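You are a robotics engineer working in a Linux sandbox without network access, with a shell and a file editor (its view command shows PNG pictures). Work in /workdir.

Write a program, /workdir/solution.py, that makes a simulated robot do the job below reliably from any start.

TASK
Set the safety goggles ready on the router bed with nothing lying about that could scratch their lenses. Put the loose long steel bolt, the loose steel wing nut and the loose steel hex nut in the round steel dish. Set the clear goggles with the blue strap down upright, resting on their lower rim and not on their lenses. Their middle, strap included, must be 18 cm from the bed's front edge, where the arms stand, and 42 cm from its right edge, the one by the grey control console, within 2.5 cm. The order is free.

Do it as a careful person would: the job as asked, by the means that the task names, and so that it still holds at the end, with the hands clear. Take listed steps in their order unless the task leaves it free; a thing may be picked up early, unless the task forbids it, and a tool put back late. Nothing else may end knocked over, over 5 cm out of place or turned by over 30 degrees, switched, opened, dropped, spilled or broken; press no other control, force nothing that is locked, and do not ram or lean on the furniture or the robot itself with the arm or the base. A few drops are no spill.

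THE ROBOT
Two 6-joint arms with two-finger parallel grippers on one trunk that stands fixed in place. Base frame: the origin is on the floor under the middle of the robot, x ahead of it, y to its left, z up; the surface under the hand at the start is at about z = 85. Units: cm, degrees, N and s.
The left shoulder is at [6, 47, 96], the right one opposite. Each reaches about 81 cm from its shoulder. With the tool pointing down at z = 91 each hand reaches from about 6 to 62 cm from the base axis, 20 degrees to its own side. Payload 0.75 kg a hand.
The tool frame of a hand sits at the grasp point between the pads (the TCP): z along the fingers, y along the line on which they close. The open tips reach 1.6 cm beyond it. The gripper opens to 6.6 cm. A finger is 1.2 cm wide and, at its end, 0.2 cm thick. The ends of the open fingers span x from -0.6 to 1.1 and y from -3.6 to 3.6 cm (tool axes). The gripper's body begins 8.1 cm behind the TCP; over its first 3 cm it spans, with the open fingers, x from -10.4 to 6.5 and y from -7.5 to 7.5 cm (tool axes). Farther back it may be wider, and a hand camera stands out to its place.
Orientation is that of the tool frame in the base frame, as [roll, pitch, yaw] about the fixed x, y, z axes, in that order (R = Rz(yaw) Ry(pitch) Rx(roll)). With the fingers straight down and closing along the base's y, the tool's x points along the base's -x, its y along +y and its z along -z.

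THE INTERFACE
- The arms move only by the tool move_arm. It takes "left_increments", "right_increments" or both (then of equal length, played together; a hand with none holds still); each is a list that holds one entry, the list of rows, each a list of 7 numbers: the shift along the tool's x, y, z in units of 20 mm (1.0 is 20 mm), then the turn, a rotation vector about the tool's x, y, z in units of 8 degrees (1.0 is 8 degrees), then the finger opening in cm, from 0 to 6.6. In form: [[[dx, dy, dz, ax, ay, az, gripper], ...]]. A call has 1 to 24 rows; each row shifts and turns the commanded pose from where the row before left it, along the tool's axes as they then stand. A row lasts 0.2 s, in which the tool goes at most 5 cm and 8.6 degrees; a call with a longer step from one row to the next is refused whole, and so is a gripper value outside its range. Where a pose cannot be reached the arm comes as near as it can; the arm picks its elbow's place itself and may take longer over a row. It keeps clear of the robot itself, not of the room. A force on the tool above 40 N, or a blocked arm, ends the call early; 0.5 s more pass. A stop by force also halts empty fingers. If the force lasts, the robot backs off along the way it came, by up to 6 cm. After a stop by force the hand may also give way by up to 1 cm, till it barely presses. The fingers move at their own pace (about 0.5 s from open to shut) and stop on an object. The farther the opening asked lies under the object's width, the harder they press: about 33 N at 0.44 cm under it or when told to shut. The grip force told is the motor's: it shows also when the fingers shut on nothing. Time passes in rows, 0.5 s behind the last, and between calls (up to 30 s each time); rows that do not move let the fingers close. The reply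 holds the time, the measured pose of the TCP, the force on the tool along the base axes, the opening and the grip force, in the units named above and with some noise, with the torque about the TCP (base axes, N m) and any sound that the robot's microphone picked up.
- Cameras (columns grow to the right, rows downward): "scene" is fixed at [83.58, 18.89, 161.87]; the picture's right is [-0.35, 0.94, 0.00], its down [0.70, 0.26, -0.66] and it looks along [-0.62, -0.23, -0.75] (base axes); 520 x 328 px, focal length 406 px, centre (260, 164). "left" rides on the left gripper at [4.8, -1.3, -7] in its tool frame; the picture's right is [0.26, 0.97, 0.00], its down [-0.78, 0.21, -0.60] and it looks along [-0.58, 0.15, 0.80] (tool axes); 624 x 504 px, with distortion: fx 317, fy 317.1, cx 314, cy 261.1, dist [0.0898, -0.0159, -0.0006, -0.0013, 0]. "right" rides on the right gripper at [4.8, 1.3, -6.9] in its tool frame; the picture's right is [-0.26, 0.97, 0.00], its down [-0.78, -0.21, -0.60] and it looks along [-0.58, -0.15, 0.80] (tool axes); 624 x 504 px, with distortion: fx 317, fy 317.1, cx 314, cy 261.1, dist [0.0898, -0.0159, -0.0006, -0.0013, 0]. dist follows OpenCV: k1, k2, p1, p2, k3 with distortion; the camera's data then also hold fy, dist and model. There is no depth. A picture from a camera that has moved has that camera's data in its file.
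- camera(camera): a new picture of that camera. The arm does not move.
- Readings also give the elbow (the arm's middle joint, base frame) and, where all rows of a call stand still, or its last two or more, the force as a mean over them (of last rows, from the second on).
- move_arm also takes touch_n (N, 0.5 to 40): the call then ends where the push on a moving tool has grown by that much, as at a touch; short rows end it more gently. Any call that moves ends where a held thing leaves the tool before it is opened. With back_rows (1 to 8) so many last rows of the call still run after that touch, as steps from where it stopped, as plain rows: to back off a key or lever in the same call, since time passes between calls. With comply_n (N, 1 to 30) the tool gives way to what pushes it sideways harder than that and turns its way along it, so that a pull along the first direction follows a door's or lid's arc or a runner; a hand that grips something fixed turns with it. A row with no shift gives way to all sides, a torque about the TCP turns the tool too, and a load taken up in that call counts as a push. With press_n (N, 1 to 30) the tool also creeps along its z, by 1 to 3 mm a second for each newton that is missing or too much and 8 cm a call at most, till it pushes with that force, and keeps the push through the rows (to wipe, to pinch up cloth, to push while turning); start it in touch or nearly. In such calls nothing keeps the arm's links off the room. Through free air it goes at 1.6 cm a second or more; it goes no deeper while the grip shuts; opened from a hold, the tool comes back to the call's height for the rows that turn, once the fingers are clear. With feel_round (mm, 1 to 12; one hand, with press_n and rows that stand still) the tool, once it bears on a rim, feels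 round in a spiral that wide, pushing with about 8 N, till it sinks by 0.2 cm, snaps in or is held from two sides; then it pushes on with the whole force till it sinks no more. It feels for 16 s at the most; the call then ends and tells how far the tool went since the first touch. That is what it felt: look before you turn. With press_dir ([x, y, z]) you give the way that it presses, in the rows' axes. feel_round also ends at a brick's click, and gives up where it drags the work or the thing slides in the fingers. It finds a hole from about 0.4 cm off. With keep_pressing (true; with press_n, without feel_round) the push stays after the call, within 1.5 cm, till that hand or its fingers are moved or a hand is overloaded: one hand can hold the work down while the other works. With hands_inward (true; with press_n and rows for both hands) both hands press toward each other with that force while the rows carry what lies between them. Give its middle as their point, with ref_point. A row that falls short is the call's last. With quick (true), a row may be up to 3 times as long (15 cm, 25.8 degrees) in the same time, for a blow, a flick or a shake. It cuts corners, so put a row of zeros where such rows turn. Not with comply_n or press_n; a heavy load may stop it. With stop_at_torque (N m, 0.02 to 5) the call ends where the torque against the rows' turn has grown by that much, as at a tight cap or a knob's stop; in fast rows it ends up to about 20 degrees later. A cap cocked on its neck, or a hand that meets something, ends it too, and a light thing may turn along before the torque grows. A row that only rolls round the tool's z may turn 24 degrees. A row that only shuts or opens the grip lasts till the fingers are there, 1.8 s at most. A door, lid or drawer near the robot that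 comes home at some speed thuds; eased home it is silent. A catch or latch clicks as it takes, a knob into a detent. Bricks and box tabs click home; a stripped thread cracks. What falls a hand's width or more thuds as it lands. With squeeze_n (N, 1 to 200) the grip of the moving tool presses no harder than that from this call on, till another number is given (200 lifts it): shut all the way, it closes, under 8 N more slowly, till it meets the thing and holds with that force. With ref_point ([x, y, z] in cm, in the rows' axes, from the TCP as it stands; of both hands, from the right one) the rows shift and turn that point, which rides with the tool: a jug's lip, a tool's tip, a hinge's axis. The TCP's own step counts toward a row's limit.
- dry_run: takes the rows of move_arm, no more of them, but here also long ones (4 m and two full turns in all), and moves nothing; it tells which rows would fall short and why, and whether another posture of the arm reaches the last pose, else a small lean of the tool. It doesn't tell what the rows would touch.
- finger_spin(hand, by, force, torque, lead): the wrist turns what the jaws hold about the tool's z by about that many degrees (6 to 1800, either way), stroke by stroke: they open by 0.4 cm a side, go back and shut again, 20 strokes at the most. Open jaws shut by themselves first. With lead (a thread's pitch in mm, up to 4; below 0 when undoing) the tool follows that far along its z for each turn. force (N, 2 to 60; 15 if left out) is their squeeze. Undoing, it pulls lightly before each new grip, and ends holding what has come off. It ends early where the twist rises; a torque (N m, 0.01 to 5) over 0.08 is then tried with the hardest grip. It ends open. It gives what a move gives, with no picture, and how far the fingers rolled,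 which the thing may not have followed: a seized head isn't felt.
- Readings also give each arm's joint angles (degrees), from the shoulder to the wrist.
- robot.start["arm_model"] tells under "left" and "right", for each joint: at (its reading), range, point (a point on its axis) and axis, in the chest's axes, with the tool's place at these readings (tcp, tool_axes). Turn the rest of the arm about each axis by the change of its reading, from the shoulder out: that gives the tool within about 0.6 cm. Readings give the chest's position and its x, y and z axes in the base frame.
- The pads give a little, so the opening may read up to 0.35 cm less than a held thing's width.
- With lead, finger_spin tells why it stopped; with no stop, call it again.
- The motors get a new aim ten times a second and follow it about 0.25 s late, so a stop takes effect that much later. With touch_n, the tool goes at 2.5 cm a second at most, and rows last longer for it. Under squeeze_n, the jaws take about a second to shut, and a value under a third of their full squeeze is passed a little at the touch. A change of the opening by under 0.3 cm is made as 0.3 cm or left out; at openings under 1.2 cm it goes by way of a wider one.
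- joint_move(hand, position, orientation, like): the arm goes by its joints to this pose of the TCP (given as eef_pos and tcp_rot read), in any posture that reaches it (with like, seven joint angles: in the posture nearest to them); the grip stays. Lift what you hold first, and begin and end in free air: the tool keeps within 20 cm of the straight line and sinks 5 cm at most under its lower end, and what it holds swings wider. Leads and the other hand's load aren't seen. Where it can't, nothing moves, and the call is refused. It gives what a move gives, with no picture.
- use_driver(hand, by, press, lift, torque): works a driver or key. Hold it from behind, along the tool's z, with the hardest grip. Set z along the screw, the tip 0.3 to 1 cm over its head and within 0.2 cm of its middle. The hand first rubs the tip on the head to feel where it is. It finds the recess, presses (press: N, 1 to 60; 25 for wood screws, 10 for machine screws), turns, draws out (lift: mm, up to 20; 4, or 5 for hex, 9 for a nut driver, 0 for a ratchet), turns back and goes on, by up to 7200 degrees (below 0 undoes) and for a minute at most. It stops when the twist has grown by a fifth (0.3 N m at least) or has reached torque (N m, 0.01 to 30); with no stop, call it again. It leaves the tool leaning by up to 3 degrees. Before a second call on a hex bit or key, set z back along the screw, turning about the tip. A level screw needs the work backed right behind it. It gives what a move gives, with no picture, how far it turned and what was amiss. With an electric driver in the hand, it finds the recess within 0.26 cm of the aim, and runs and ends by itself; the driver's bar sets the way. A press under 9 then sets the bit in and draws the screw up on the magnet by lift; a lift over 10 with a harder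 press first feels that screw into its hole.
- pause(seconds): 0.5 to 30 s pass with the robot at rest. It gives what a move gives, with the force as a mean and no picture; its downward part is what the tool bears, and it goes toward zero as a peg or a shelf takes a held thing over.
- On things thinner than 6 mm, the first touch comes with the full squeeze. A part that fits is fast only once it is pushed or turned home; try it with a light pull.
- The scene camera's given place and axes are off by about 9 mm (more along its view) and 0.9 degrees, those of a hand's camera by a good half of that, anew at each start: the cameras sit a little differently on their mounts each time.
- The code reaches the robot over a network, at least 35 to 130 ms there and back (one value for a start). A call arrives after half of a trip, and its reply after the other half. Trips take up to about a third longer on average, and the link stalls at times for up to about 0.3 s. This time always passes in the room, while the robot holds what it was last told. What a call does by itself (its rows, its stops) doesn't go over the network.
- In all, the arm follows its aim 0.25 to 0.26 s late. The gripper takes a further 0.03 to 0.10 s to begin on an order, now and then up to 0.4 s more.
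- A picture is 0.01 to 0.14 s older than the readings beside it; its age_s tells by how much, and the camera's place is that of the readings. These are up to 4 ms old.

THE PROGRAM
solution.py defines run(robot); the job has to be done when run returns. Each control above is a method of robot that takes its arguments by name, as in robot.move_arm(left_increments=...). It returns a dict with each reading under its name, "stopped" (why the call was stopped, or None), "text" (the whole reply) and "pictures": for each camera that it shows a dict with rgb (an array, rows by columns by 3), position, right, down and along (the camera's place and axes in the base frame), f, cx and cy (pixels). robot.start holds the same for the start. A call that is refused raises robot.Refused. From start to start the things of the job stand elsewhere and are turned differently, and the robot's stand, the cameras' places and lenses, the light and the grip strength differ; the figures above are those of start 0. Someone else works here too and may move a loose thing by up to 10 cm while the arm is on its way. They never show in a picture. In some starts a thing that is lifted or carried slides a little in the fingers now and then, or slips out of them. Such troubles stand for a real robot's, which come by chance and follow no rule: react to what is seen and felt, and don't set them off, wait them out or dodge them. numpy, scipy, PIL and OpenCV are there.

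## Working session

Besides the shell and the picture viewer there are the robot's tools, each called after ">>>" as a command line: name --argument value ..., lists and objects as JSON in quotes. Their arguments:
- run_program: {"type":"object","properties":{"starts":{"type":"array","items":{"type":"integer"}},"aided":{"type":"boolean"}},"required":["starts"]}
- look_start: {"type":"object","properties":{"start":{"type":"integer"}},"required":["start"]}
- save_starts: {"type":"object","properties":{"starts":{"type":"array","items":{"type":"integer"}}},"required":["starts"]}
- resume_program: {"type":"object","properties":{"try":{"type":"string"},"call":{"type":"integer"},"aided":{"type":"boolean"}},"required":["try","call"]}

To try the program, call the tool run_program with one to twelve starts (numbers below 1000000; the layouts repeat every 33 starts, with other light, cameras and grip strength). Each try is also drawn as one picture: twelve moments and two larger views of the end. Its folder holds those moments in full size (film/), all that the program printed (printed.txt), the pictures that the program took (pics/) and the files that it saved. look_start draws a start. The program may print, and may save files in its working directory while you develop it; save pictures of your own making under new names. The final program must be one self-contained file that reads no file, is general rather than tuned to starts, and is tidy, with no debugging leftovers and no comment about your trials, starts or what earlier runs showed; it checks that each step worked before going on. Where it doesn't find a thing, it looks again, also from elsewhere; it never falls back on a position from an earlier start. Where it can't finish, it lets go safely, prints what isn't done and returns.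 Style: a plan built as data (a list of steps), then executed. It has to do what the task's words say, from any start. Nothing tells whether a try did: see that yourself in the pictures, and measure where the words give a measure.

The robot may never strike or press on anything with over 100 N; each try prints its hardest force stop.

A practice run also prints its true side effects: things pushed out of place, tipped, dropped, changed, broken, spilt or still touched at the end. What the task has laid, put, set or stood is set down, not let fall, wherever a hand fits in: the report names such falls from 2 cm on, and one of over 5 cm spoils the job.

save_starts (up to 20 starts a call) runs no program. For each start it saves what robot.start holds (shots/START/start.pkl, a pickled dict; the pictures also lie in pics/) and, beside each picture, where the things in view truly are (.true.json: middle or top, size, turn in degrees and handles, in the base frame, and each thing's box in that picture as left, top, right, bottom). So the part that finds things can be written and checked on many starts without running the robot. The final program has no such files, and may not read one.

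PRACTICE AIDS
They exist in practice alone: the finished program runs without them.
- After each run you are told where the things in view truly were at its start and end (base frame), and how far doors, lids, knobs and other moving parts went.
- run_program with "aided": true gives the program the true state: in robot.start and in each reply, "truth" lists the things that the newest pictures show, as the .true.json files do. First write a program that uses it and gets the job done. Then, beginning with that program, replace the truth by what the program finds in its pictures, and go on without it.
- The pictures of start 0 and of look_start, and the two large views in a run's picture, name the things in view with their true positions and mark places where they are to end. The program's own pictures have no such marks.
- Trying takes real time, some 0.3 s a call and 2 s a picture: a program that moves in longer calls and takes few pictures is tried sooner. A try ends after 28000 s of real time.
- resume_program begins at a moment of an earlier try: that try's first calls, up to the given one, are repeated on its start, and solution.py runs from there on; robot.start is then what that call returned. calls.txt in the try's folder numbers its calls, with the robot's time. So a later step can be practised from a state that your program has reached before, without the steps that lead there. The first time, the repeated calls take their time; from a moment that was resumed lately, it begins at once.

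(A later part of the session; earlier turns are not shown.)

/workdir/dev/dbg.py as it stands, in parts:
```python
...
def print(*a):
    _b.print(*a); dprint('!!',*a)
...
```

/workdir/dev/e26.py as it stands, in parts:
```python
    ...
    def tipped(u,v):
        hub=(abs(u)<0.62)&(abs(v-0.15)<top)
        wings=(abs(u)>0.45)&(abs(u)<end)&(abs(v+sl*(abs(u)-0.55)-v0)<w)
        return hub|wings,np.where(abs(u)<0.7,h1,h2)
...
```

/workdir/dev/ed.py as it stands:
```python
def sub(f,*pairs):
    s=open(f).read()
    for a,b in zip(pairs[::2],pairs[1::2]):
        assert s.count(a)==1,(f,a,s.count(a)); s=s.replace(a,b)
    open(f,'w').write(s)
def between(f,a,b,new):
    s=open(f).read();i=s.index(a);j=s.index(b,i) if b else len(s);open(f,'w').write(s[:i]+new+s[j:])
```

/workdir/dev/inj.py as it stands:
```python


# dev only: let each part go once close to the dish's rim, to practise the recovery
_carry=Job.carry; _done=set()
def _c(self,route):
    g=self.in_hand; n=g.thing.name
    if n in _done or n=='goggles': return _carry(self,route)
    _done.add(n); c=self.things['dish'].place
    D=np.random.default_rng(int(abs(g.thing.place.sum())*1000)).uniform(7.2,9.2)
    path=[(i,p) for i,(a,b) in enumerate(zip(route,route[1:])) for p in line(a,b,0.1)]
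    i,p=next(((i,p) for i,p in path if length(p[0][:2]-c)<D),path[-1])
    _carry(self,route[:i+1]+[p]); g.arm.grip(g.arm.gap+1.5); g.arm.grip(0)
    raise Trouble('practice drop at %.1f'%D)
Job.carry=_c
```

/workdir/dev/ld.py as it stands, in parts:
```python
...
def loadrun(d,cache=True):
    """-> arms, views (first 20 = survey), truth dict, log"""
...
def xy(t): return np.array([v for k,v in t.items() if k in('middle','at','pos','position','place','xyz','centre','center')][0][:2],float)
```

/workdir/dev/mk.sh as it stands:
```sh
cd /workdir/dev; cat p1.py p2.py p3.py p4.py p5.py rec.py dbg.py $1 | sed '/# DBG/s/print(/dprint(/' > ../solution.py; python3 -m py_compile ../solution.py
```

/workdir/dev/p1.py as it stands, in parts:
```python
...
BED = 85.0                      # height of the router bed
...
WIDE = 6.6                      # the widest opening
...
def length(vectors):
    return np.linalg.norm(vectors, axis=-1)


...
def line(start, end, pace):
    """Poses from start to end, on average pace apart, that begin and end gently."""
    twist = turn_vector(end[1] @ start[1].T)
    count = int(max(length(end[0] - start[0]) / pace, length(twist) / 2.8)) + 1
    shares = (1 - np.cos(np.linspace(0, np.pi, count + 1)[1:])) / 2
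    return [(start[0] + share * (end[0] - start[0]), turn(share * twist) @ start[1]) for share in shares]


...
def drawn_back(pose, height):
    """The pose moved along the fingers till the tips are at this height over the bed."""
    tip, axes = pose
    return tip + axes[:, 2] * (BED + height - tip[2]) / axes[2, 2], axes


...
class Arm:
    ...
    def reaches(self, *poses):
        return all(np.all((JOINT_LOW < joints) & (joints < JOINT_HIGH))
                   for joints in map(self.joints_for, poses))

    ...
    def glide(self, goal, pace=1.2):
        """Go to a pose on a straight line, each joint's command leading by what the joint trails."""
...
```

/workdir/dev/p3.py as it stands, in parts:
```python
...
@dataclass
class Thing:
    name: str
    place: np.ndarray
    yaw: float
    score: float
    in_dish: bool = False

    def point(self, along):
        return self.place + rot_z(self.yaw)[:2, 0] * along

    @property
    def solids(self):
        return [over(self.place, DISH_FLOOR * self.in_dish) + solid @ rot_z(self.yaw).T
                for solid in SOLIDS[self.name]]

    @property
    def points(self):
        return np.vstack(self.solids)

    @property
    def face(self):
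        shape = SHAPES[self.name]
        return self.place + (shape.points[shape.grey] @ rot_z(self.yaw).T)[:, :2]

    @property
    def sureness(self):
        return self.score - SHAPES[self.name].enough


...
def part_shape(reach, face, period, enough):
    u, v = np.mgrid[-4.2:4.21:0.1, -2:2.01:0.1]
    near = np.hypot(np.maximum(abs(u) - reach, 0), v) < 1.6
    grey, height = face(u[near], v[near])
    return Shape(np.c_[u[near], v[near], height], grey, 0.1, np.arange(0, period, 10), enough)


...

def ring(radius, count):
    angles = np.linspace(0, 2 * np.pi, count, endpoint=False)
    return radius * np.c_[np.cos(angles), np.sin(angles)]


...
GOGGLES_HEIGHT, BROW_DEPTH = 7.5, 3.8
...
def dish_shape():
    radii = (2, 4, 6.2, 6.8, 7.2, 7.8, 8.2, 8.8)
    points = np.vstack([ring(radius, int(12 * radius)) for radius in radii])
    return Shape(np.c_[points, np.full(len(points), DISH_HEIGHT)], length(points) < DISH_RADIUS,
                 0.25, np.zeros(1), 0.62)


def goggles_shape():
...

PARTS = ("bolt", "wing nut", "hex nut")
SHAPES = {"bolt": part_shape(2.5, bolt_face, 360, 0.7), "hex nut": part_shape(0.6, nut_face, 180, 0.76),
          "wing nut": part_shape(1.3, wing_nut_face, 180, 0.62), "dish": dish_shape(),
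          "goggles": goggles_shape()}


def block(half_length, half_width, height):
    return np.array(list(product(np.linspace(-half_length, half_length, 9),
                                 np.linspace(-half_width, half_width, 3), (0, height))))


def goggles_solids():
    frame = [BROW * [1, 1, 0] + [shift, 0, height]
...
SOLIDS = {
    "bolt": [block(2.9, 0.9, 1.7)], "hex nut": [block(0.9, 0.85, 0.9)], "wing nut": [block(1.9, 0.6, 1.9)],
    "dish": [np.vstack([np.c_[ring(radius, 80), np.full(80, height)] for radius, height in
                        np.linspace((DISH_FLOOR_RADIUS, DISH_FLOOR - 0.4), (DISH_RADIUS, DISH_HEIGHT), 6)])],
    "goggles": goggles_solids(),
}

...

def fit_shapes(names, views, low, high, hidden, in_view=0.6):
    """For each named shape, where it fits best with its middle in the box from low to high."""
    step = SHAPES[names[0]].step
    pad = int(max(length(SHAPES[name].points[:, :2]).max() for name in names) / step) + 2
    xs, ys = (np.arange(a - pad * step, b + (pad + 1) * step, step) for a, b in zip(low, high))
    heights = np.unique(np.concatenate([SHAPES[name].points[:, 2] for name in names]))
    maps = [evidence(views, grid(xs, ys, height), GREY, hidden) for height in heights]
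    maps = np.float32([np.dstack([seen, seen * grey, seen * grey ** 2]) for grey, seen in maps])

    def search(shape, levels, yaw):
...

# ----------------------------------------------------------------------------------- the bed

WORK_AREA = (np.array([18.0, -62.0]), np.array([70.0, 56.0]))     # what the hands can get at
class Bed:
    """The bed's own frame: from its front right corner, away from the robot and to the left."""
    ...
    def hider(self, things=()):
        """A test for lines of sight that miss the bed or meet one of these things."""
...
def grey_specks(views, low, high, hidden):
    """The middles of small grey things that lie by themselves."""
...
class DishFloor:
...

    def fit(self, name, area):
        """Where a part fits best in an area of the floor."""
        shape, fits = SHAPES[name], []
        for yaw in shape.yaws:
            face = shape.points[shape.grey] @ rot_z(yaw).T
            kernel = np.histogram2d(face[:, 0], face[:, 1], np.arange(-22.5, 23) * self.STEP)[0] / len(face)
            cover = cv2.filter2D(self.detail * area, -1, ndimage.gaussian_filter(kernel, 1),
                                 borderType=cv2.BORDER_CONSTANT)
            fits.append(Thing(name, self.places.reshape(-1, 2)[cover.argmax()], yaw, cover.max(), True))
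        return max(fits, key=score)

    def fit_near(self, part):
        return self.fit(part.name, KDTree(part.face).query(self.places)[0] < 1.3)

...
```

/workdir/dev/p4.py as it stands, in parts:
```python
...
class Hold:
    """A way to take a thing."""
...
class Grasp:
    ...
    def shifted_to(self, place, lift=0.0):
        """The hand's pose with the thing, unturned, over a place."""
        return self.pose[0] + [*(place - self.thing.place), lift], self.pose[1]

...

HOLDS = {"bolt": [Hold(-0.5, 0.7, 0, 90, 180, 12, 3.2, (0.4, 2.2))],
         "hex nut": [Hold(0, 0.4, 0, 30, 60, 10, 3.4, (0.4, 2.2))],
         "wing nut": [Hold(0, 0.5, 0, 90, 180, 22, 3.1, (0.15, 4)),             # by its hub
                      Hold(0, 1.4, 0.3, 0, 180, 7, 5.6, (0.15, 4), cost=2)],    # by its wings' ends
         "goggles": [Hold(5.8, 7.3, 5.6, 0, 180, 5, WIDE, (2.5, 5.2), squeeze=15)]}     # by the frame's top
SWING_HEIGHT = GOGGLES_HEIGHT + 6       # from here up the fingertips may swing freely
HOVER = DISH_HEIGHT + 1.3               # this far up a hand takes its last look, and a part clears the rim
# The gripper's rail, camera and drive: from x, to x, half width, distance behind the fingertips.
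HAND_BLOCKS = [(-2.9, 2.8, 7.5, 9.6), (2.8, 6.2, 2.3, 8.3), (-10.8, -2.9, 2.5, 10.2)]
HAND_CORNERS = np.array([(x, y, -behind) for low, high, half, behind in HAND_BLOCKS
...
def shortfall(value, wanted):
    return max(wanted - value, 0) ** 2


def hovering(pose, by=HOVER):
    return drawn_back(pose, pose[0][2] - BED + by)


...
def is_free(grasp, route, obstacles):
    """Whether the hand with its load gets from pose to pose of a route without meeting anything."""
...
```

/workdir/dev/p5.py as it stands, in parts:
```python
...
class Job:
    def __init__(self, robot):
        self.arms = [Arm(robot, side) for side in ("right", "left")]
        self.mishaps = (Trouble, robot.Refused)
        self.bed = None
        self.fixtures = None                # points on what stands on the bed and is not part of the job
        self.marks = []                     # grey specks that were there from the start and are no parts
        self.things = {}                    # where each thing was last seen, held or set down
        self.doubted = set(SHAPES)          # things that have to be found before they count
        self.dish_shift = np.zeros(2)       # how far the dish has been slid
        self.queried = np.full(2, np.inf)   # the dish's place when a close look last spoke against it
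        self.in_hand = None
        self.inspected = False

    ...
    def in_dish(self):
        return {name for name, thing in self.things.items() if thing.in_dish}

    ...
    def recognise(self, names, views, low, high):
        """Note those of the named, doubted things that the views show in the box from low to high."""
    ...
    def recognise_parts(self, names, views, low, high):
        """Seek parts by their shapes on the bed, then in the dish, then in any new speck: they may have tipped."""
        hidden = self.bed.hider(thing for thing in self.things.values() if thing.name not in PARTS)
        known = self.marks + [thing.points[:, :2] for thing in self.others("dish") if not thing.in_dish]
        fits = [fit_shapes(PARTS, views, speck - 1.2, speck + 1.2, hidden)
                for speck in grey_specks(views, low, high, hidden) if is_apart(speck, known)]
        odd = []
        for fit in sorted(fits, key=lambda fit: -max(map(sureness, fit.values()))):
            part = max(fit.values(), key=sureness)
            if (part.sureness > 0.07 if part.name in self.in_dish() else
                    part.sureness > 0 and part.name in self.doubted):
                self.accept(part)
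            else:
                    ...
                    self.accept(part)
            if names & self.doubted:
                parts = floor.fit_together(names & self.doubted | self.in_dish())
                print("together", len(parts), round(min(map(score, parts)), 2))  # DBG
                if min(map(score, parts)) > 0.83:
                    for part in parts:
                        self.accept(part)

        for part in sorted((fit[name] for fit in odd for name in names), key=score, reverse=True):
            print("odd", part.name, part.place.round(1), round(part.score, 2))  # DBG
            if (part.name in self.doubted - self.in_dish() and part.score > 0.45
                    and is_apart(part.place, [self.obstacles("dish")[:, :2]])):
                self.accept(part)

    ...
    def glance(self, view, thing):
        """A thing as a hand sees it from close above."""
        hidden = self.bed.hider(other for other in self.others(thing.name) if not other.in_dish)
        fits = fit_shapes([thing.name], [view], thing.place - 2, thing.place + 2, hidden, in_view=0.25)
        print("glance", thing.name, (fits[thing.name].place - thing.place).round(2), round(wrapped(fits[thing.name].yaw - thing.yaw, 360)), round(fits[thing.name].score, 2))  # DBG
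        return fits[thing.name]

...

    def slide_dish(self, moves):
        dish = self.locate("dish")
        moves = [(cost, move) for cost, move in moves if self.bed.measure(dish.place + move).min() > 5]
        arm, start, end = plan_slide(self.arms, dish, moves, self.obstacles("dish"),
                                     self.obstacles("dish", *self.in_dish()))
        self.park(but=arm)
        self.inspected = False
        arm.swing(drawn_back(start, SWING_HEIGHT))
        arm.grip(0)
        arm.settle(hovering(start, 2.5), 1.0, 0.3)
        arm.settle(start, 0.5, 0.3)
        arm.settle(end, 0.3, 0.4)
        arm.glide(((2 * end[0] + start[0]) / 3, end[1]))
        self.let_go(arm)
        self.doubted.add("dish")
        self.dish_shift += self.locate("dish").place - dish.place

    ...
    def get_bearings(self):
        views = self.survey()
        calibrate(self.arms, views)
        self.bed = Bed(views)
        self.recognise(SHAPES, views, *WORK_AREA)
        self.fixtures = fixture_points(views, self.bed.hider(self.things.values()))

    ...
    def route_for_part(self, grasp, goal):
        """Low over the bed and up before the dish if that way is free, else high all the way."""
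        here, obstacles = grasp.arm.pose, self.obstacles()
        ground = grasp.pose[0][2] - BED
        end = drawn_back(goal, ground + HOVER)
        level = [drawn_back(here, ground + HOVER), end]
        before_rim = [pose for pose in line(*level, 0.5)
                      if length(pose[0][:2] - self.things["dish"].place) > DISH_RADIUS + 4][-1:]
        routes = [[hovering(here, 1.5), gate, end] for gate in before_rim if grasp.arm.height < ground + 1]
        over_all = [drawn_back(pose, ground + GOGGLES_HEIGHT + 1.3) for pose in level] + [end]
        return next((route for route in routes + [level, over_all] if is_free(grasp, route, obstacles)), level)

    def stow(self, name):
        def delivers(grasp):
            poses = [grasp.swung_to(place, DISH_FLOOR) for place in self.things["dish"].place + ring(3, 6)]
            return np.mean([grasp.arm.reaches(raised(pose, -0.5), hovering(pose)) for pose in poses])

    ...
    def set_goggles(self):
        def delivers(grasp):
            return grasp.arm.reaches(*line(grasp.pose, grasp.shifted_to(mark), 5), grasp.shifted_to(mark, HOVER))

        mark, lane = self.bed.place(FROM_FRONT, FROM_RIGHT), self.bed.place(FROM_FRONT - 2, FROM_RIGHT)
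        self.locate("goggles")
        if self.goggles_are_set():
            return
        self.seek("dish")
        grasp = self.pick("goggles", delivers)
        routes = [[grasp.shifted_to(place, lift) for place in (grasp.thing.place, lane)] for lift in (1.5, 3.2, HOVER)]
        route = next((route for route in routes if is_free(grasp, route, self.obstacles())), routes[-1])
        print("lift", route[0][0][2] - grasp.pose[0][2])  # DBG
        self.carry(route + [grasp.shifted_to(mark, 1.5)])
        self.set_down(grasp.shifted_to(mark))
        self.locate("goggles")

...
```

```bash
cd /workdir/dev && python3 --version && cat > t1.py <<'EOF'
from ed import *
sub('p3.py',
'''class Thing:
    name: str
''','''class Thing:
    form: str           # its name, with "tipped " before it if it lies on its side
''',
'''    def point(self, along):''','''    @property
    def name(self):
        return self.form.removeprefix("tipped ")

    def point(self, along):''',
'SOLIDS[self.name]','SOLIDS[self.form]',
'shape = SHAPES[self.name]','shape = SHAPES[self.form]',
'SHAPES[self.name].enough','SHAPES[self.form].enough',
'''def ring(radius, count):''','''def tipped_wing_nut_face(u, v):
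    hub = (abs(u) < 0.62) & (abs(v - 0.15) < 0.55)
    wings = (abs(u) > 0.45) & (abs(u) < 1.85) & (abs(v + 0.7 * (abs(u) - 0.55)) < 0.5)
    return hub | wings, np.where(hub, 0.85, 0.5)


def ring(radius, count):''',
'''PARTS = ("bolt", "wing nut", "hex nut")
SHAPES = {"bolt": part_shape(2.5, bolt_face, 360, 0.7), "hex nut": part_shape(0.6, nut_face, 180, 0.76),
          "wing nut": part_shape(1.3, wing_nut_face, 180, 0.62), "dish": dish_shape(),
          "goggles": goggles_shape()}
''','''PARTS = ("bolt", "wing nut", "hex nut")
PART_FORMS = PARTS + ("tipped wing nut",)
NAMES = PARTS + ("dish", "goggles")
SHAPES = {
    "bolt": part_shape(2.5, bolt_face, 360, 0.7),
    "hex nut": part_shape(0.6, nut_face, 180, 0.76),
    "wing nut": part_shape(1.3, wing_nut_face, 180, 0.62),
    "tipped wing nut": part_shape(1.3, tipped_wing_nut_face, 360, 0.72),
    "dish": dish_shape(),
    "goggles": goggles_shape(),
}
''',
'''    "bolt": [block(2.9, 0.9, 1.7)], "hex nut": [block(0.9, 0.85, 0.9)], "wing nut": [block(1.9, 0.6, 1.9)],
''','''    "bolt": [block(2.9, 0.9, 1.7)],
    "hex nut": [block(0.9, 0.85, 0.9)],
    "wing nut": [block(1.9, 0.6, 1.9)],
    "tipped wing nut": [block(1.9, 1.0, 1.3) - [0, 0.3, 0]],
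''')
s=open('p3.py').read()
i=s.index('def fit_shapes');j=s.index('# ----------------------------------------------------------------------------------- the bed')
s=s[:i]+s[i:j].replace('For each named shape,','For each form,').replace('names','forms').replace('name','form')+s[j:]
s=s.replace('''    def fit(self, name, area):
        """Where a part fits best in an area of the floor."""
        shape, fits = SHAPES[name], []''','''    def fit(self, form, area):
        """Where a part fits best in an area of the floor."""
        shape, fits = SHAPES[form], []''').replace("fits.append(Thing(name, self.places","fits.append(Thing(form, self.places").replace("self.fit(part.name, KDTree","self.fit(part.form, KDTree")
open('p3.py','w').write(s)
between('p4.py','HOLDS = {','SWING_HEIGHT =','''HOLDS = {
    "bolt": [Hold(-0.5, 0.7, 0, 90, 180, 12, 3.2, (0.4, 2.2))],
    "hex nut": [Hold(0, 0.4, 0, 30, 60, 10, 3.4, (0.4, 2.2))],
    "wing nut": [Hold(0, 0.5, 0, 90, 180, 22, 3.1, (0.15, 4)),                  # by its hub
                 Hold(0, 1.4, 0.3, 0, 180, 7, 5.6, (0.15, 4), cost=2)],         # by its wings' ends
    "tipped wing nut": [Hold(0, 0.5, 0, 90, 180, 15, 3.8, (0.15, 4))],
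    "goggles": [Hold(5.8, 7.3, 5.6, 0, 180, 5, WIDE, (2.5, 5.2), squeeze=15)],  # by the frame's top
}
''')
sub('p5.py','self.doubted = set(SHAPES)          #','self.doubted = set(NAMES)           #',
'fit_shapes(PARTS, views','fit_shapes(PART_FORMS, views',
'''        for part in sorted((fit[name] for fit in odd for name in names), key=score, reverse=True):''',
'''        for part in sorted((part for fit in odd for part in fit.values()), key=score, reverse=True):''',
'if (part.name in self.doubted - self.in_dish() and part.score > 0.45','if (part.name in names & self.doubted - self.in_dish() and part.score > 0.45',
'self.recognise(SHAPES, views','self.recognise(NAMES, views',
'self.doubted = set(SHAPES)\n','self.doubted = set(NAMES)\n')
s=open('p5.py').read().replace('fit_shapes([thing.name]','fit_shapes([thing.form]').replace('fits[thing.name]','fits[thing.form]');open('p5.py','w').write(s)
EOF
python3 t1.py && cat > e27.py <<'EOF'
from ld import *
from multiprocessing import Pool
def one(d):
    cv2.setNumThreads(1)
    arms,V,T,log=loadrun(d);V=V[:20];bed=Bed(V)
    big=[fit_shapes([n],V,*WORK_AREA,bed.hider())[n] for n in('dish','goggles')]
    h=bed.hider(big);out=[]
    for sp in grey_specks(V,*WORK_AREA,h):
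        f=fit_shapes(PART_FORMS,V,sp-1.2,sp+1.2,h)
        n=min(T,key=lambda n:length(xy(T[n])-sp));n=n if length(xy(T[n])-sp)<1.5 else 'none'
        out.append((n,[f[k].score for k in PART_FORMS]))
    return out
ds=[d for d in sorted(glob.glob('/workdir/runs/01[0-2]*')) if os.path.exists(d+'/log.pkl')]
R=sum(Pool(os.cpu_count()).map(one,ds[::2]),[])
print(PART_FORMS)
for n in set(r[0] for r in R):
    a=np.array([r[1] for r in R if r[0]==n]);print(n,len(a),a.min(0),a.max(0))
EOF
time python3 e27.py
```

```text
Python 3.13.15multiprocessing.pool.RemoteTraceback: 
"""
Traceback (most recent call last):
  File "/workdir/dev/e27.py", line 10, in one
    n=min(T,key=lambda n:length(xy(T[n])-sp));n=n if length(xy(T[n])-sp)<1.5 else 'none'
  File "/workdir/dev/e27.py", line 10, in <lambda>
    n=min(T,key=lambda n:length(xy(T[n])-sp));n=n if length(xy(T[n])-sp)<1.5 else 'none'
                                ~~^^^^^^
  File "/workdir/dev/ld.py", line 33, in xy
    def xy(t): return np.array([v for k,v in t.items() if k in('middle','at','pos','position','place','xyz','centre','center')][0][:2],float)
                               ~~~~~~~~~~~~~~~~~~~~~~~~~~~~~~~~~~~~~~~~~~~~~~~~~~~~~~~~~~~~~~~~~~~~~~~~~~~~~~~~~~~~~~~~~~~~~~~~^^^
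IndexError: list index out of range
"""

The above exception was the direct cause of the following exception:

Traceback (most recent call last):
  File "/workdir/dev/e27.py", line 14, in <module>
    R=sum(Pool(os.cpu_count()).map(one,ds[::2]),[])
          ~~~~~~~~~~~~~~~~~~~~~~~~^^^^^^^^^^^^^
IndexError: list index out of range

real	1m19.288s
user	2m32.442s
sys	0m1.822s
```

```bash
cd /workdir/dev && sed -i "s/    h=bed.hider(big);out=\[\]/    h=bed.hider(big);out=[];T={k:t for k,t in T.items() if 'centre' in t}/" e27.py && time python3 e27.py | grep -v calibrated
```

```text
('bolt', 'wing nut', 'hex nut', 'tipped wing nut')
bolt 16 [0.87 0.53 0.37 0.57] [0.92 0.55 0.53 0.7 ]
nut 16 [0.33 0.49 0.81 0.47] [0.39 0.53 0.91 0.52]
wing nut 16 [0.45 0.68 0.65 0.56] [0.55 0.81 0.73 0.74]
none 10 [0.27 0.22 0.25 0.35] [0.67 0.52 0.49 0.64]
real	3m13.792s
user	6m8.956s
sys	0m3.415s
```

```bash
cd /workdir/dev && python3 - <<'EOF'
from ed import *
sub('p3.py','tipped_wing_nut_face, 360, 0.72','tipped_wing_nut_face, 360, 0.76')
sub('p5.py','part.score > 0.45','part.score > 0.5')
EOF
sed -i "s/if n in _done or n=='goggles'/if n in _done or n!='wing nut'/" inj.py; sh mk.sh inj.py; awk 'length>110 && !/# DBG/{print FILENAME":"FNR": "$0}' p[1-5].py
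```

```text
p4.py:99:     """The best way to take a thing. delivers(grasp) tells how well, from 0 to 1, it suits the thing's goal."""
p5.py:95:         """Seek parts by their shapes on the bed, then in the dish, then in any new speck: they may have tipped."""
p5.py:234:                 lift = max(grasp.arm.pose[0][2] - grasp.pose[0][2], HOVER if grasp.thing.name in PARTS else 1.5)
p5.py:282:             moves = [move for far in (3, 4.5, 6) for move in ring(far, 24) if length(self.dish_shift + move) < 8]
p5.py:283:             self.slide_dish([(shortfall(length(away + move), 11.5) + 0.2 * length(move), move) for move in moves])
p5.py:304:         return next((route for route in routes + [level, over_all] if is_free(grasp, route, obstacles)), level)
p5.py:329:         self.slide_dish([(length(offset), offset - self.dish_shift) for offset in [np.zeros(2), *ring(1.2, 8)]])
p5.py:333:             return grasp.arm.reaches(*line(grasp.pose, grasp.shifted_to(mark), 5), grasp.shifted_to(mark, HOVER))
p5.py:341:         routes = [[grasp.shifted_to(place, lift) for place in (grasp.thing.place, lane)] for lift in (1.5, 3.2, HOVER)]
```

>>> run_program --starts '[1,4,7]' --aided true

```text
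start 1: the program ran to its end; ended at 345 s after 249 calls; force stops 0; side effects: none; picture: runs/015_start1/film.png
truly, at the start (base frame, cm): bolt middle [41.8, 32.4, 85.9], turned -86.0 degrees; steel parts dish middle [40.6, 10.8, 87.1], turned -105.0 degrees; wing nut middle [52.6, 14.7, 86.0], turned -43.0 degrees; nut middle [43.3, 23.9, 85.4], turned 41.0 degrees; safety goggles middle [37.0, -8.0, 88.7], turned 0.0 degrees; router bed front strip top [34.8, 6.0, 85.0], turned -90.0 degrees; locating pin middle [51.0, -7.5, 87.6], turned -90.0 degrees; tool setter pad middle [52.0, -14.0, 86.8], slid to -0.0 (shut 0.0, open 0.3); locating pin middle [54.0, -7.5, 87.6], turned -90.0 degrees; wing nut middle [55.9, 22.1, 87.6], turned -90.0 degrees; tool setter middle [52.0, -14.0, 85.8], turned -90.0 degrees; hold-down clamp middle [56.1, 22.1, 86.0], turned 91.0 degrees; clamp bolt middle [55.9, 22.1, 86.3], turned -90.0 degrees; pin block middle [55.5, -7.5, 86.0], turned -90.0 degrees; locating pin middle [57.0, -7.5, 87.6], turned -90.0 degrees; engraving router bit middle [53.8, -20.5, 87.3], turned -90.0 degrees
truly, at the end (base frame, cm): bolt middle [42.3, 10.4, 87.3], turned -96.0 degrees; steel parts dish middle [40.5, 10.8, 87.1], turned -105.0 degrees; wing nut middle [38.1, 10.6, 87.0], turned 58.0 degrees; nut middle [40.5, 13.8, 86.8], turned 14.0 degrees; safety goggles middle [40.0, -25.0, 88.7], turned 2.0 degrees; router bed front strip top [34.8, 6.0, 85.0], turned -90.0 degrees; power switch middle [53.5, -60.5, 90.9], turned to 0.0 degrees (shut 0.0, open 90.0); program dial middle [53.5, -51.5, 90.9], turned to 180.0 degrees (shut 0.0, open 180.0); down jog key middle [51.6, -45.8, 90.3], slid to -0.0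 (shut 0.0, open 0.3); right jog key middle [54.5, -43.0, 90.3], slid to -0.0 (shut 0.0, open 0.3); up jog key middle [57.2, -45.8, 90.3], slid to -0.0 (shut 0.0, open 0.3); pause key middle [60.8, -52.2, 90.3], slid to -0.0 (shut 0.0, open 0.3); emergency stop button middle [62.2, -60.5, 92.0], slid to 0.0 (shut 0.0, open 0.8); back jog key middle [57.0, -40.3, 90.3], slid to -0.0 (shut 0.0, open 0.3); home key middle [59.9, -40.3, 90.3], slid to -0.0 (shut 0.0, open 0.3); start key middle [64.0, -52.2, 90.3], slid to -0.0 (shut 0.0, open 0.3)
truly, parts that move: tool setter pad slides from 0 (shut) to 3 (open) mm: -0 at the start, -0 to -0 on the way, -0 at the end; emergency stop button slides from 0 (shut) to 8 (open) mm: 0 at the start, 0 to 0 on the way, 0 at the end; program dial turns from 0 (shut) to 180 (open) degrees: 180 at the start, 180 to 180 on the way, 180 at the end; down jog key slides from 0 (shut) to 3 (open) mm: -0 at the start, -0 to -0 on the way, -0 at the end; power switch turns from 0 (shut) to 90 (open) degrees: 0 at the start, 0 to 0 on the way, 0 at the end; up jog key slides from 0 (shut) to 3 (open) mm: -0 at the start, -0 to -0 on the way, -0 at the end; forward jog key slides from 0 (shut) to 3 (open) mm: -0 at the start, -0 to -0 on the way, -0 at the end; left jog key slides from 0 (shut) to 3 (open) mm: -0 at the start, -0 to -0 on the way, -0 at the end
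calibrated on 1253 matches, to 0.27 px
put the wing nut in the dish: practice drop at 7.6
all done

start 4: the program ran to its end; ended at 424 s after 283 calls; force stops 0; side effects: none; picture: runs/015_start4/film.png
truly, at the start (base frame, cm): bolt middle [35.3, 23.6, 85.9], turned -11.0 degrees; steel parts dish middle [36.8, 9.0, 87.1], turned -58.0 degrees; wing nut middle [53.7, 4.2, 86.0], turned 95.0 degrees; nut middle [45.6, 34.0, 85.4], turned 143.0 degrees; safety goggles middle [37.0, -13.0, 88.7], turned 0.0 degrees; router bed front strip top [34.8, 1.0, 85.0], turned -90.0 degrees; wing nut middle [55.9, 17.1, 87.6], turned -90.0 degrees; locating pin middle [51.0, -12.5, 87.6], turned -90.0 degrees; hold-down clamp middle [56.1, 17.1, 86.0], turned 91.0 degrees; clamp bolt middle [55.9, 17.1, 86.3], turned -90.0 degrees; locating pin middle [54.0, -12.5, 87.6], turned -90.0 degrees; tool setter pad middle [52.0, -19.0, 86.8], slid to -0.0 (shut 0.0, open 0.3); tool setter middle [52.0, -19.0, 85.8], turned -90.0 degrees; pin block middle [55.5, -12.5, 86.0], turned -90.0 degrees; locating pin middle [57.0, -12.5, 87.6], turned -90.0 degrees; engraving router bit middle [53.8, -25.5, 87.3], turned -90.0 degrees
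truly, at the end (base frame, cm): bolt middle [37.4, 9.3, 87.3], turned -40.0 degrees; steel parts dish middle [35.7, 8.4, 87.1], turned -62.0 degrees; wing nut middle [32.6, 8.5, 87.4], turned 109.0 degrees; nut middle [35.5, 5.4, 86.8], turned 119.0 degrees; safety goggles middle [39.8, -30.1, 88.7], turned 1.0 degrees; router bed front strip top [34.8, 1.0, 85.0], turned -90.0 degrees; down jog key middle [51.6, -50.8, 90.3], slid to -0.0 (shut 0.0, open 0.3); program dial middle [53.5, -56.5, 90.9], turned to 180.0 degrees (shut 0.0, open 180.0); power switch middle [53.5, -65.5, 90.9], turned to 0.0 degrees (shut 0.0, open 90.0); forward jog key middle [52.0, -45.3, 90.3], slid to -0.0 (shut 0.0, open 0.3); right jog key middle [54.5, -48.0, 90.3], slid to -0.0 (shut 0.0, open 0.3); up jog key middle [57.2, -50.8, 90.3], slid to -0.0 (shut 0.0, open 0.3); left jog key middle [54.5, -42.6, 90.3], slid to -0.0 (shut 0.0, open 0.3); back jog key middle [57.0, -45.3, 90.3], slid to -0.0 (shut 0.0, open 0.3); pause key middle [60.8, -57.2, 90.3], slid to -0.0 (shut 0.0, open 0.3); home key middle [59.9, -45.3, 90.3], slid to -0.0 (shut 0.0, open 0.3)
truly, parts that move: tool setter pad slides from 0 (shut) to 3 (open) mm: -0 at the start, -0 to -0 on the way, -0 at the end; power switch turns from 0 (shut) to 90 (open) degrees: 0 at the start, 0 to 0 on the way, 0 at the end; emergency stop button slides from 0 (shut) to 8 (open) mm: 0 at the start, 0 to 0 on the way, 0 at the end; pause key slides from 0 (shut) to 3 (open) mm: -0 at the start, -0 to -0 on the way, -0 at the end; up jog key slides from 0 (shut) to 3 (open) mm: -0 at the start, -0 to -0 on the way, -0 at the end; right jog key slides from 0 (shut) to 3 (open) mm: -0 at the start, -0 to -0 on the way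, -0 at the end; start key slides from 0 (shut) to 3 (open) mm: -0 at the start, -0 to -0 on the way, -0 at the end; forward jog key slides from 0 (shut) to 3 (open) mm: -0 at the start, -0 to -0 on the way, -0 at the end
calibrated on 980 matches, to 0.32 px
put the wing nut in the dish: practice drop at 8.8
all done

start 7: the program ran to its end; ended at 470 s after 319 calls; force stops 0; side effects: none; picture: runs/015_start7/film.png
truly, at the start (base frame, cm): bolt middle [43.5, 29.4, 85.9], turned 150.0 degrees; steel parts dish middle [29.9, 8.4, 87.1], turned -60.0 degrees; wing nut middle [48.9, 9.3, 86.0], turned -20.0 degrees; nut middle [35.5, 29.2, 85.4], turned 69.0 degrees; safety goggles middle [33.7, -11.3, 88.7], turned 180.0 degrees; router bed front strip top [34.8, 1.0, 85.0], turned -90.0 degrees; locating pin middle [51.0, -12.5, 87.6], turned -90.0 degrees; wing nut middle [55.9, 17.1, 87.6], turned -90.0 degrees; locating pin middle [54.0, -12.5, 87.6], turned -90.0 degrees; hold-down clamp middle [56.1, 17.1, 86.0], turned 91.0 degrees; tool setter pad middle [52.0, -19.0, 86.8], slid to -0.0 (shut 0.0, open 0.3); clamp bolt middle [55.9, 17.1, 86.3], turned -90.0 degrees; tool setter middle [52.0, -19.0, 85.8], turned -90.0 degrees; pin block middle [55.5, -12.5, 86.0], turned -90.0 degrees; locating pin middle [57.0, -12.5, 87.6], turned -90.0 degrees; engraving router bit middle [53.8, -25.5, 87.3], turned -90.0 degrees
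truly, at the end (base frame, cm): bolt middle [26.5, 8.9, 87.3], turned 80.0 degrees; steel parts dish middle [29.3, 8.3, 87.1], turned -61.0 degrees; wing nut middle [30.5, 5.9, 87.0], turned -165.0 degrees; nut middle [30.8, 10.7, 86.8], turned 34.0 degrees; safety goggles middle [40.2, -30.4, 88.7], turned -176.0 degrees; router bed front strip top [34.8, 1.0, 85.0], turned -90.0 degrees; down jog key middle [51.6, -50.8, 90.3], slid to -0.0 (shut 0.0, open 0.3); program dial middle [53.5, -56.5, 90.9], turned to 180.0 degrees (shut 0.0, open 180.0); forward jog key middle [52.0, -45.3, 90.3], slid to -0.0 (shut 0.0, open 0.3); power switch middle [53.5, -65.5, 90.9], turned to 0.0 degrees (shut 0.0, open 90.0); right jog key middle [54.5, -48.0, 90.3], slid to -0.0 (shut 0.0, open 0.3); up jog key middle [57.2, -50.8, 90.3], slid to -0.0 (shut 0.0, open 0.3); back jog key middle [57.0, -45.3, 90.3], slid to -0.0 (shut 0.0, open 0.3); pause key middle [60.8, -57.2, 90.3], slid to -0.0 (shut 0.0, open 0.3); home key middle [59.9, -45.3, 90.3], slid to -0.0 (shut 0.0, open 0.3); emergency stop button middle [62.2, -65.5, 92.0], slid to 0.0 (shut 0.0, open 0.8)
truly, parts that move: tool setter pad slides from 0 (shut) to 3 (open) mm: -0 at the start, -0 to -0 on the way, -0 at the end; emergency stop button slides from 0 (shut) to 8 (open) mm: 0 at the start, 0 to 0 on the way, 0 at the end; down jog key slides from 0 (shut) to 3 (open) mm: -0 at the start, -0 to -0 on the way, -0 at the end; pause key slides from 0 (shut) to 3 (open) mm: -0 at the start, -0 to -0 on the way, -0 at the end; up jog key slides from 0 (shut) to 3 (open) mm: -0 at the start, -0 to -0 on the way, -0 at the end; right jog key slides from 0 (shut) to 3 (open) mm: -0 at the start, -0 to -0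 on the way, -0 at the end; forward jog key slides from 0 (shut) to 3 (open) mm: -0 at the start, -0 to -0 on the way, -0 at the end; power switch turns from 0 (shut) to 90 (open) degrees: 0 at the start, 0 to 0 on the way, 0 at the end
calibrated on 1227 matches, to 0.28 px
put the wing nut in the dish: practice drop at 8.5
put the hex nut in the dish: the fingers do not hold the hex nut
all done
```

```bash
cd /workdir/runs; for d in 015_start4 015_start7; do echo == $d; cut -c1-170 $d/dbg.txt | head -32; done
```

```text
== 015_start4
42 !! calibrated on 980 matches, to 0.32 px
42 seen [('bolt', [34.5, 23.9], 0.9), ('wing nut', [53.1, 4.5], 0.77), ('hex nut', [44.8, 34.2], 0.84), ('dish', [36.1, 9.1], 0.96), ('goggles', [36.4, -12.7], 0.83)]
42 grasp wing nut left across 90 lean 21 off 10 uneven 1 room 2.7
45 dish wrong 0.0 0.01
45 glance wing nut [0.08 0.01] -1 0.78
50 [0.1, 0.09, 0.09] [-0.08  0.17] 6.2
52 gap 1.18
58 !! put the wing nut in the dish: practice drop at 8.8
67 seen [('dish', [36.1, 9.1], 0.95)]
74 seen [('wing nut', [44.8, 8.3], 0.82)]
91 seen [('dish', [33.5, 9.8], 0.95)]
98 seen [('wing nut', [44.8, 8.3], 0.84)]
98 grasp wing nut left across 90 lean 7 off -20 uneven -2 room 0.6
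102 dish wrong 0.04 0.12
102 glance wing nut [0.07 0.05] 0 0.84
107 [0.09, 0.08, 0.08] [0.   0.05] 13.5
109 gap 1.3
112 dish wrong 0.02 0.25
120 [0.48, 0.37, 0.15, 0.0, 0.0, 0.0] [-0.01 -0.06] 10.2
130 seen [('wing nut', [30.5, 9.7], 0.98), ('dish', [33.5, 9.7], 0.95)]
130 grasp bolt left across 90 lean 0 off 0 uneven 0 room 3.2
133 dish wrong 0.0 0.07
133 glance bolt [ 0.13 -0.05] -1 0.88
141 [0.43, 0.25, 0.18, 0.08, 0.07, 0.07] [-0.07  0.05] 17.8
143 gap 0.85
147 dish wrong 0.02 0.27
155 [0.52, 0.31, 0.21, 0.03, 0.03, 0.01] [0.02 0.02] 14.7
165 seen [('bolt', [35.3, 10.7], 0.99), ('dish', [33.5, 9.8], 0.95)]
165 grasp hex nut left across 30 lean 0 off 0 uneven 0 room 6.7
168 dish wrong 0.0 0.0
168 glance hex nut [0. 0.] -53 0.92
175 [0.21, 0.11, 0.04, 0.02, 0.02] [-0.15 -0.11] 13.5
== 015_start7
42 !! calibrated on 1227 matches, to 0.28 px
42 seen [('bolt', [43.1, 29.5], 0.9), ('wing nut', [48.6, 9.4], 0.75), ('hex nut', [35.2, 29.3], 0.88), ('dish', [29.5, 8.5], 0.96), ('goggles', [33.5, -11.4], 0.91)]
42 grasp wing nut left across 90 lean 7 off 0 uneven 1 room 3.6
45 dish wrong 0.0 0.0
45 glance wing nut [-0.09 -0.06] 1 0.82
54 [0.42, 0.28, 0.15, 0.07, 0.06, 0.06] [ 0.02 -0.07] 13.4
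56 gap 1.17
61 !! put the wing nut in the dish: practice drop at 8.5
70 seen [('dish', [29.5, 8.5], 0.95)]
77 together 1 0.26
77 odd wing nut [37.7 11.5] 0.75
77 odd bolt [36.7 10.8] 0.64
77 odd hex nut [37.7 12.5] 0.53
77 odd wing nut [37.8 12.1] 0.5
77 seen [('wing nut', [37.7, 11.5], 0.75)]
94 seen [('dish', [27.7, 7.5], 0.94)]
100 seen [('wing nut', [37.7, 11.5], 0.84)]
100 grasp wing nut left across 90 lean 7 off -10 uneven 0 room 1.0
103 dish wrong 0.04 0.22
103 glance wing nut [-0.   -0.08] -1 0.78
113 [0.51, 0.35, 0.18, 0.07, 0.06, 0.06] [-0.01 -0.07] 11.0
115 gap 0.94
118 dish wrong 0.05 0.29
125 [0.53, 0.27, 0.12, 0.03, 0.03, 0.01] [-0.02 -0.06] 12.7
135 seen [('dish', [27.7, 7.5], 0.95), ('wing nut', [29.2, 4.8], 0.99)]
135 grasp bolt left across 90 lean 0 off 0 uneven 0 room 5.3
138 dish wrong 0.0 0.0
138 glance bolt [ 0.03 -0.13] 0 0.87
147 [0.37, 0.2, 0.06, 0.03, 0.02, 0.02] [-0.13  0.02] 16.2
149 gap 0.85
153 dish wrong 0.03 0.21
160 [0.5, 0.33, 0.19, 0.09, 0.07, 0.06] [0.11 0.02] 12.7
```

View /workdir/runs/015_start7/film.png

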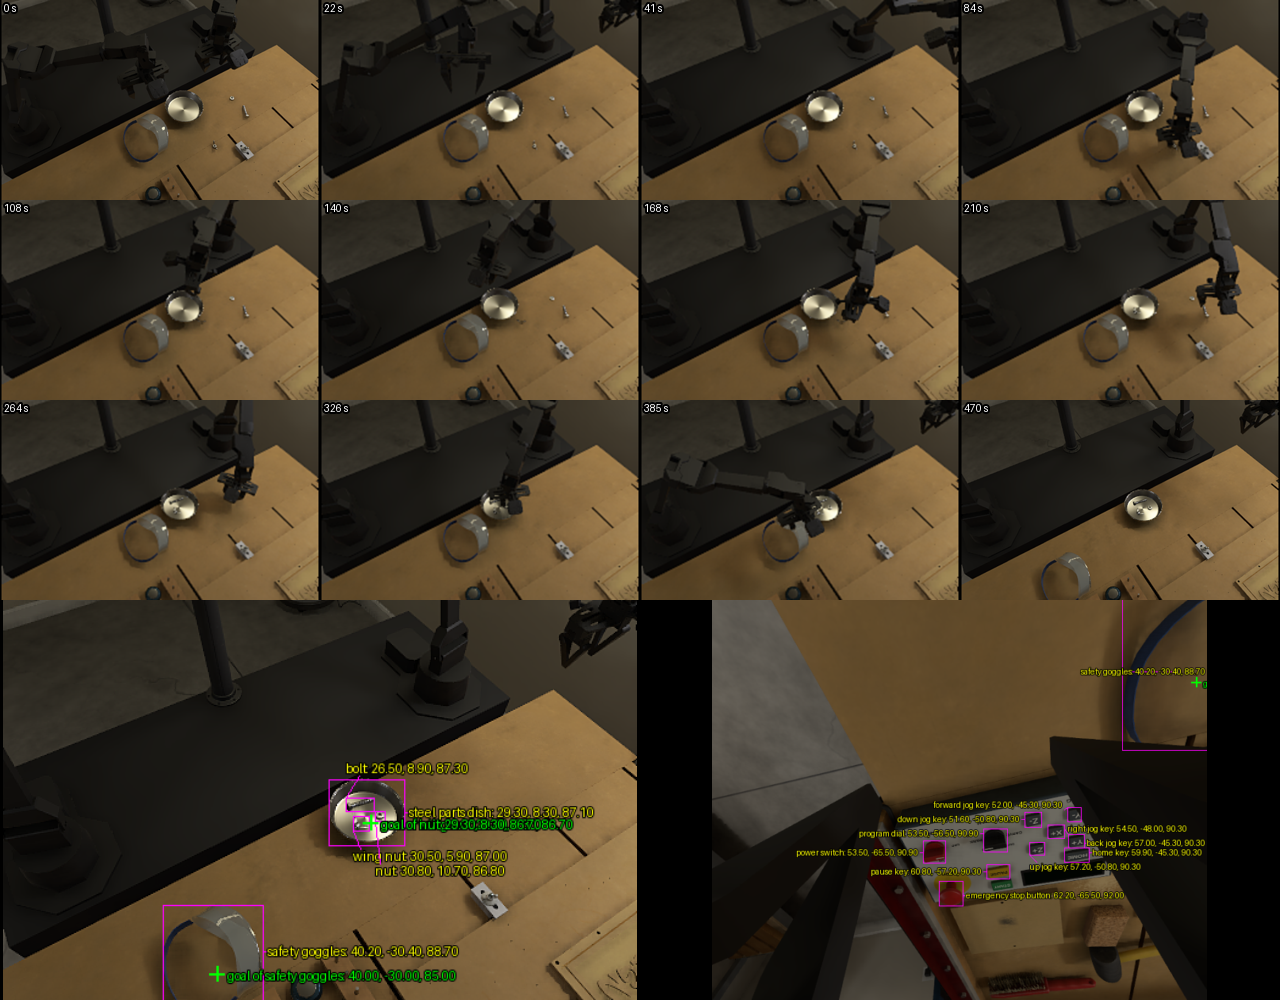

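```bash
cd /workdir/dev && cat > t2.py <<'EOF'
from ed import *
sub('p4.py','''"""The best way to take a thing. delivers(grasp) tells how well, from 0 to 1, it suits the thing's goal."""''',
'''"""The best way to take a thing. delivers(grasp) tells, from 0 to 1, how well one suits its goal."""''')
sub('p5.py',
'''"""Seek parts by their shapes on the bed, then in the dish, then in any new speck: they may have tipped."""''',
'''"""Seek parts by their shapes on the bed, then in the dish, then in any new speck that is like one."""''',
'''                lift = max(grasp.arm.pose[0][2] - grasp.pose[0][2], HOVER if grasp.thing.name in PARTS else 1.5)
                for pose in (grasp.arm.pose, grasp.pose):
                    grasp.arm.glide(drawn_back(pose, grasp.pose[0][2] - BED + lift))
''','''                least = grasp.pose[0][2] - BED + (HOVER if grasp.thing.name in PARTS else SKIM)
                height = max(grasp.arm.height, least)
                for pose in (grasp.arm.pose, grasp.pose):
                    grasp.arm.glide(drawn_back(pose, height))
''',
'''            moves = [move for far in (3, 4.5, 6) for move in ring(far, 24) if length(self.dish_shift + move) < 8]
            self.slide_dish([(shortfall(length(away + move), 11.5) + 0.2 * length(move), move) for move in moves])
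''','''            self.slide_dish([(shortfall(length(away + move), 11.5) + 0.2 * far, move)
                             for far in (3, 4.5, 6) for move in ring(far, 24)
                             if length(self.dish_shift + move) < 8])
''',
'''        routes = [[hovering(here, 1.5), gate, end] for gate in before_rim if grasp.arm.height < ground + 1]
        over_all = [drawn_back(pose, ground + GOGGLES_HEIGHT + 1.3) for pose in level] + [end]
        return next((route for route in routes + [level, over_all] if is_free(grasp, route, obstacles)), level)
''','''        low = [[hovering(here, SKIM), gate, end] for gate in before_rim if grasp.arm.height < ground + 1]
        high = [drawn_back(pose, ground + GOGGLES_HEIGHT + 1.3) for pose in level] + [end]
        return next((route for route in low + [level, high] if is_free(grasp, route, obstacles)), level)
''',
'''        self.slide_dish([(length(offset), offset - self.dish_shift) for offset in [np.zeros(2), *ring(1.2, 8)]])
''','''        offsets = [np.zeros(2), *ring(1.2, 8)]
        self.slide_dish([(length(offset), offset - self.dish_shift) for offset in offsets])
''',
'''            return grasp.arm.reaches(*line(grasp.pose, grasp.shifted_to(mark), 5), grasp.shifted_to(mark, HOVER))
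''','''            way = line(grasp.pose, grasp.shifted_to(mark), 5)
            return grasp.arm.reaches(*way, grasp.shifted_to(mark, HOVER))
''',
'''        routes = [[grasp.shifted_to(place, lift) for place in (grasp.thing.place, lane)] for lift in (1.5, 3.2, HOVER)]
''','''        routes = [[grasp.shifted_to(place, lift) for place in (grasp.thing.place, lane)]
                  for lift in (SKIM, 3.2, HOVER)]
''',
'grasp.shifted_to(mark, 1.5)','grasp.shifted_to(mark, SKIM)',
'''    def slide_dish(self, moves):
''','''    def slide_dish(self, moves):
        """Draw the dish along by the best of these (cost, shift) pairs, and see where it got to."""
''',
'self.mishaps = (Trouble, robot.Refused)','self.mishaps = (Trouble, robot.Refused, ValueError, cv2.error)')
sub('p4.py','''# The gripper's rail''','''SKIM = 1.5                              # this far up a thing is carried where nothing is in the way
# The gripper's rail''')
EOF
python3 t2.py; awk 'length>110 && !/# DBG/{print FILENAME":"FNR": "$0}' p[1-5].py
cat > inj2.py <<'EOF'


# dev only: make the right hand take the wing nut first and pass it on
_pg=plan_grasp; _sp=Job.spots; _n=[0,0]
def plan_grasp(arms,*a):
    _n[0]+=1
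    return _pg(arms[:1] if not _n[1] else arms,*a)
def _s(self):
    _n[1]+=1
    return [s for s in _sp(self) if s[0]==40 or _n[1]>1]
Job.spots=_s
EOF
sh mk.sh inj2.py
```

```text
(no output)
```

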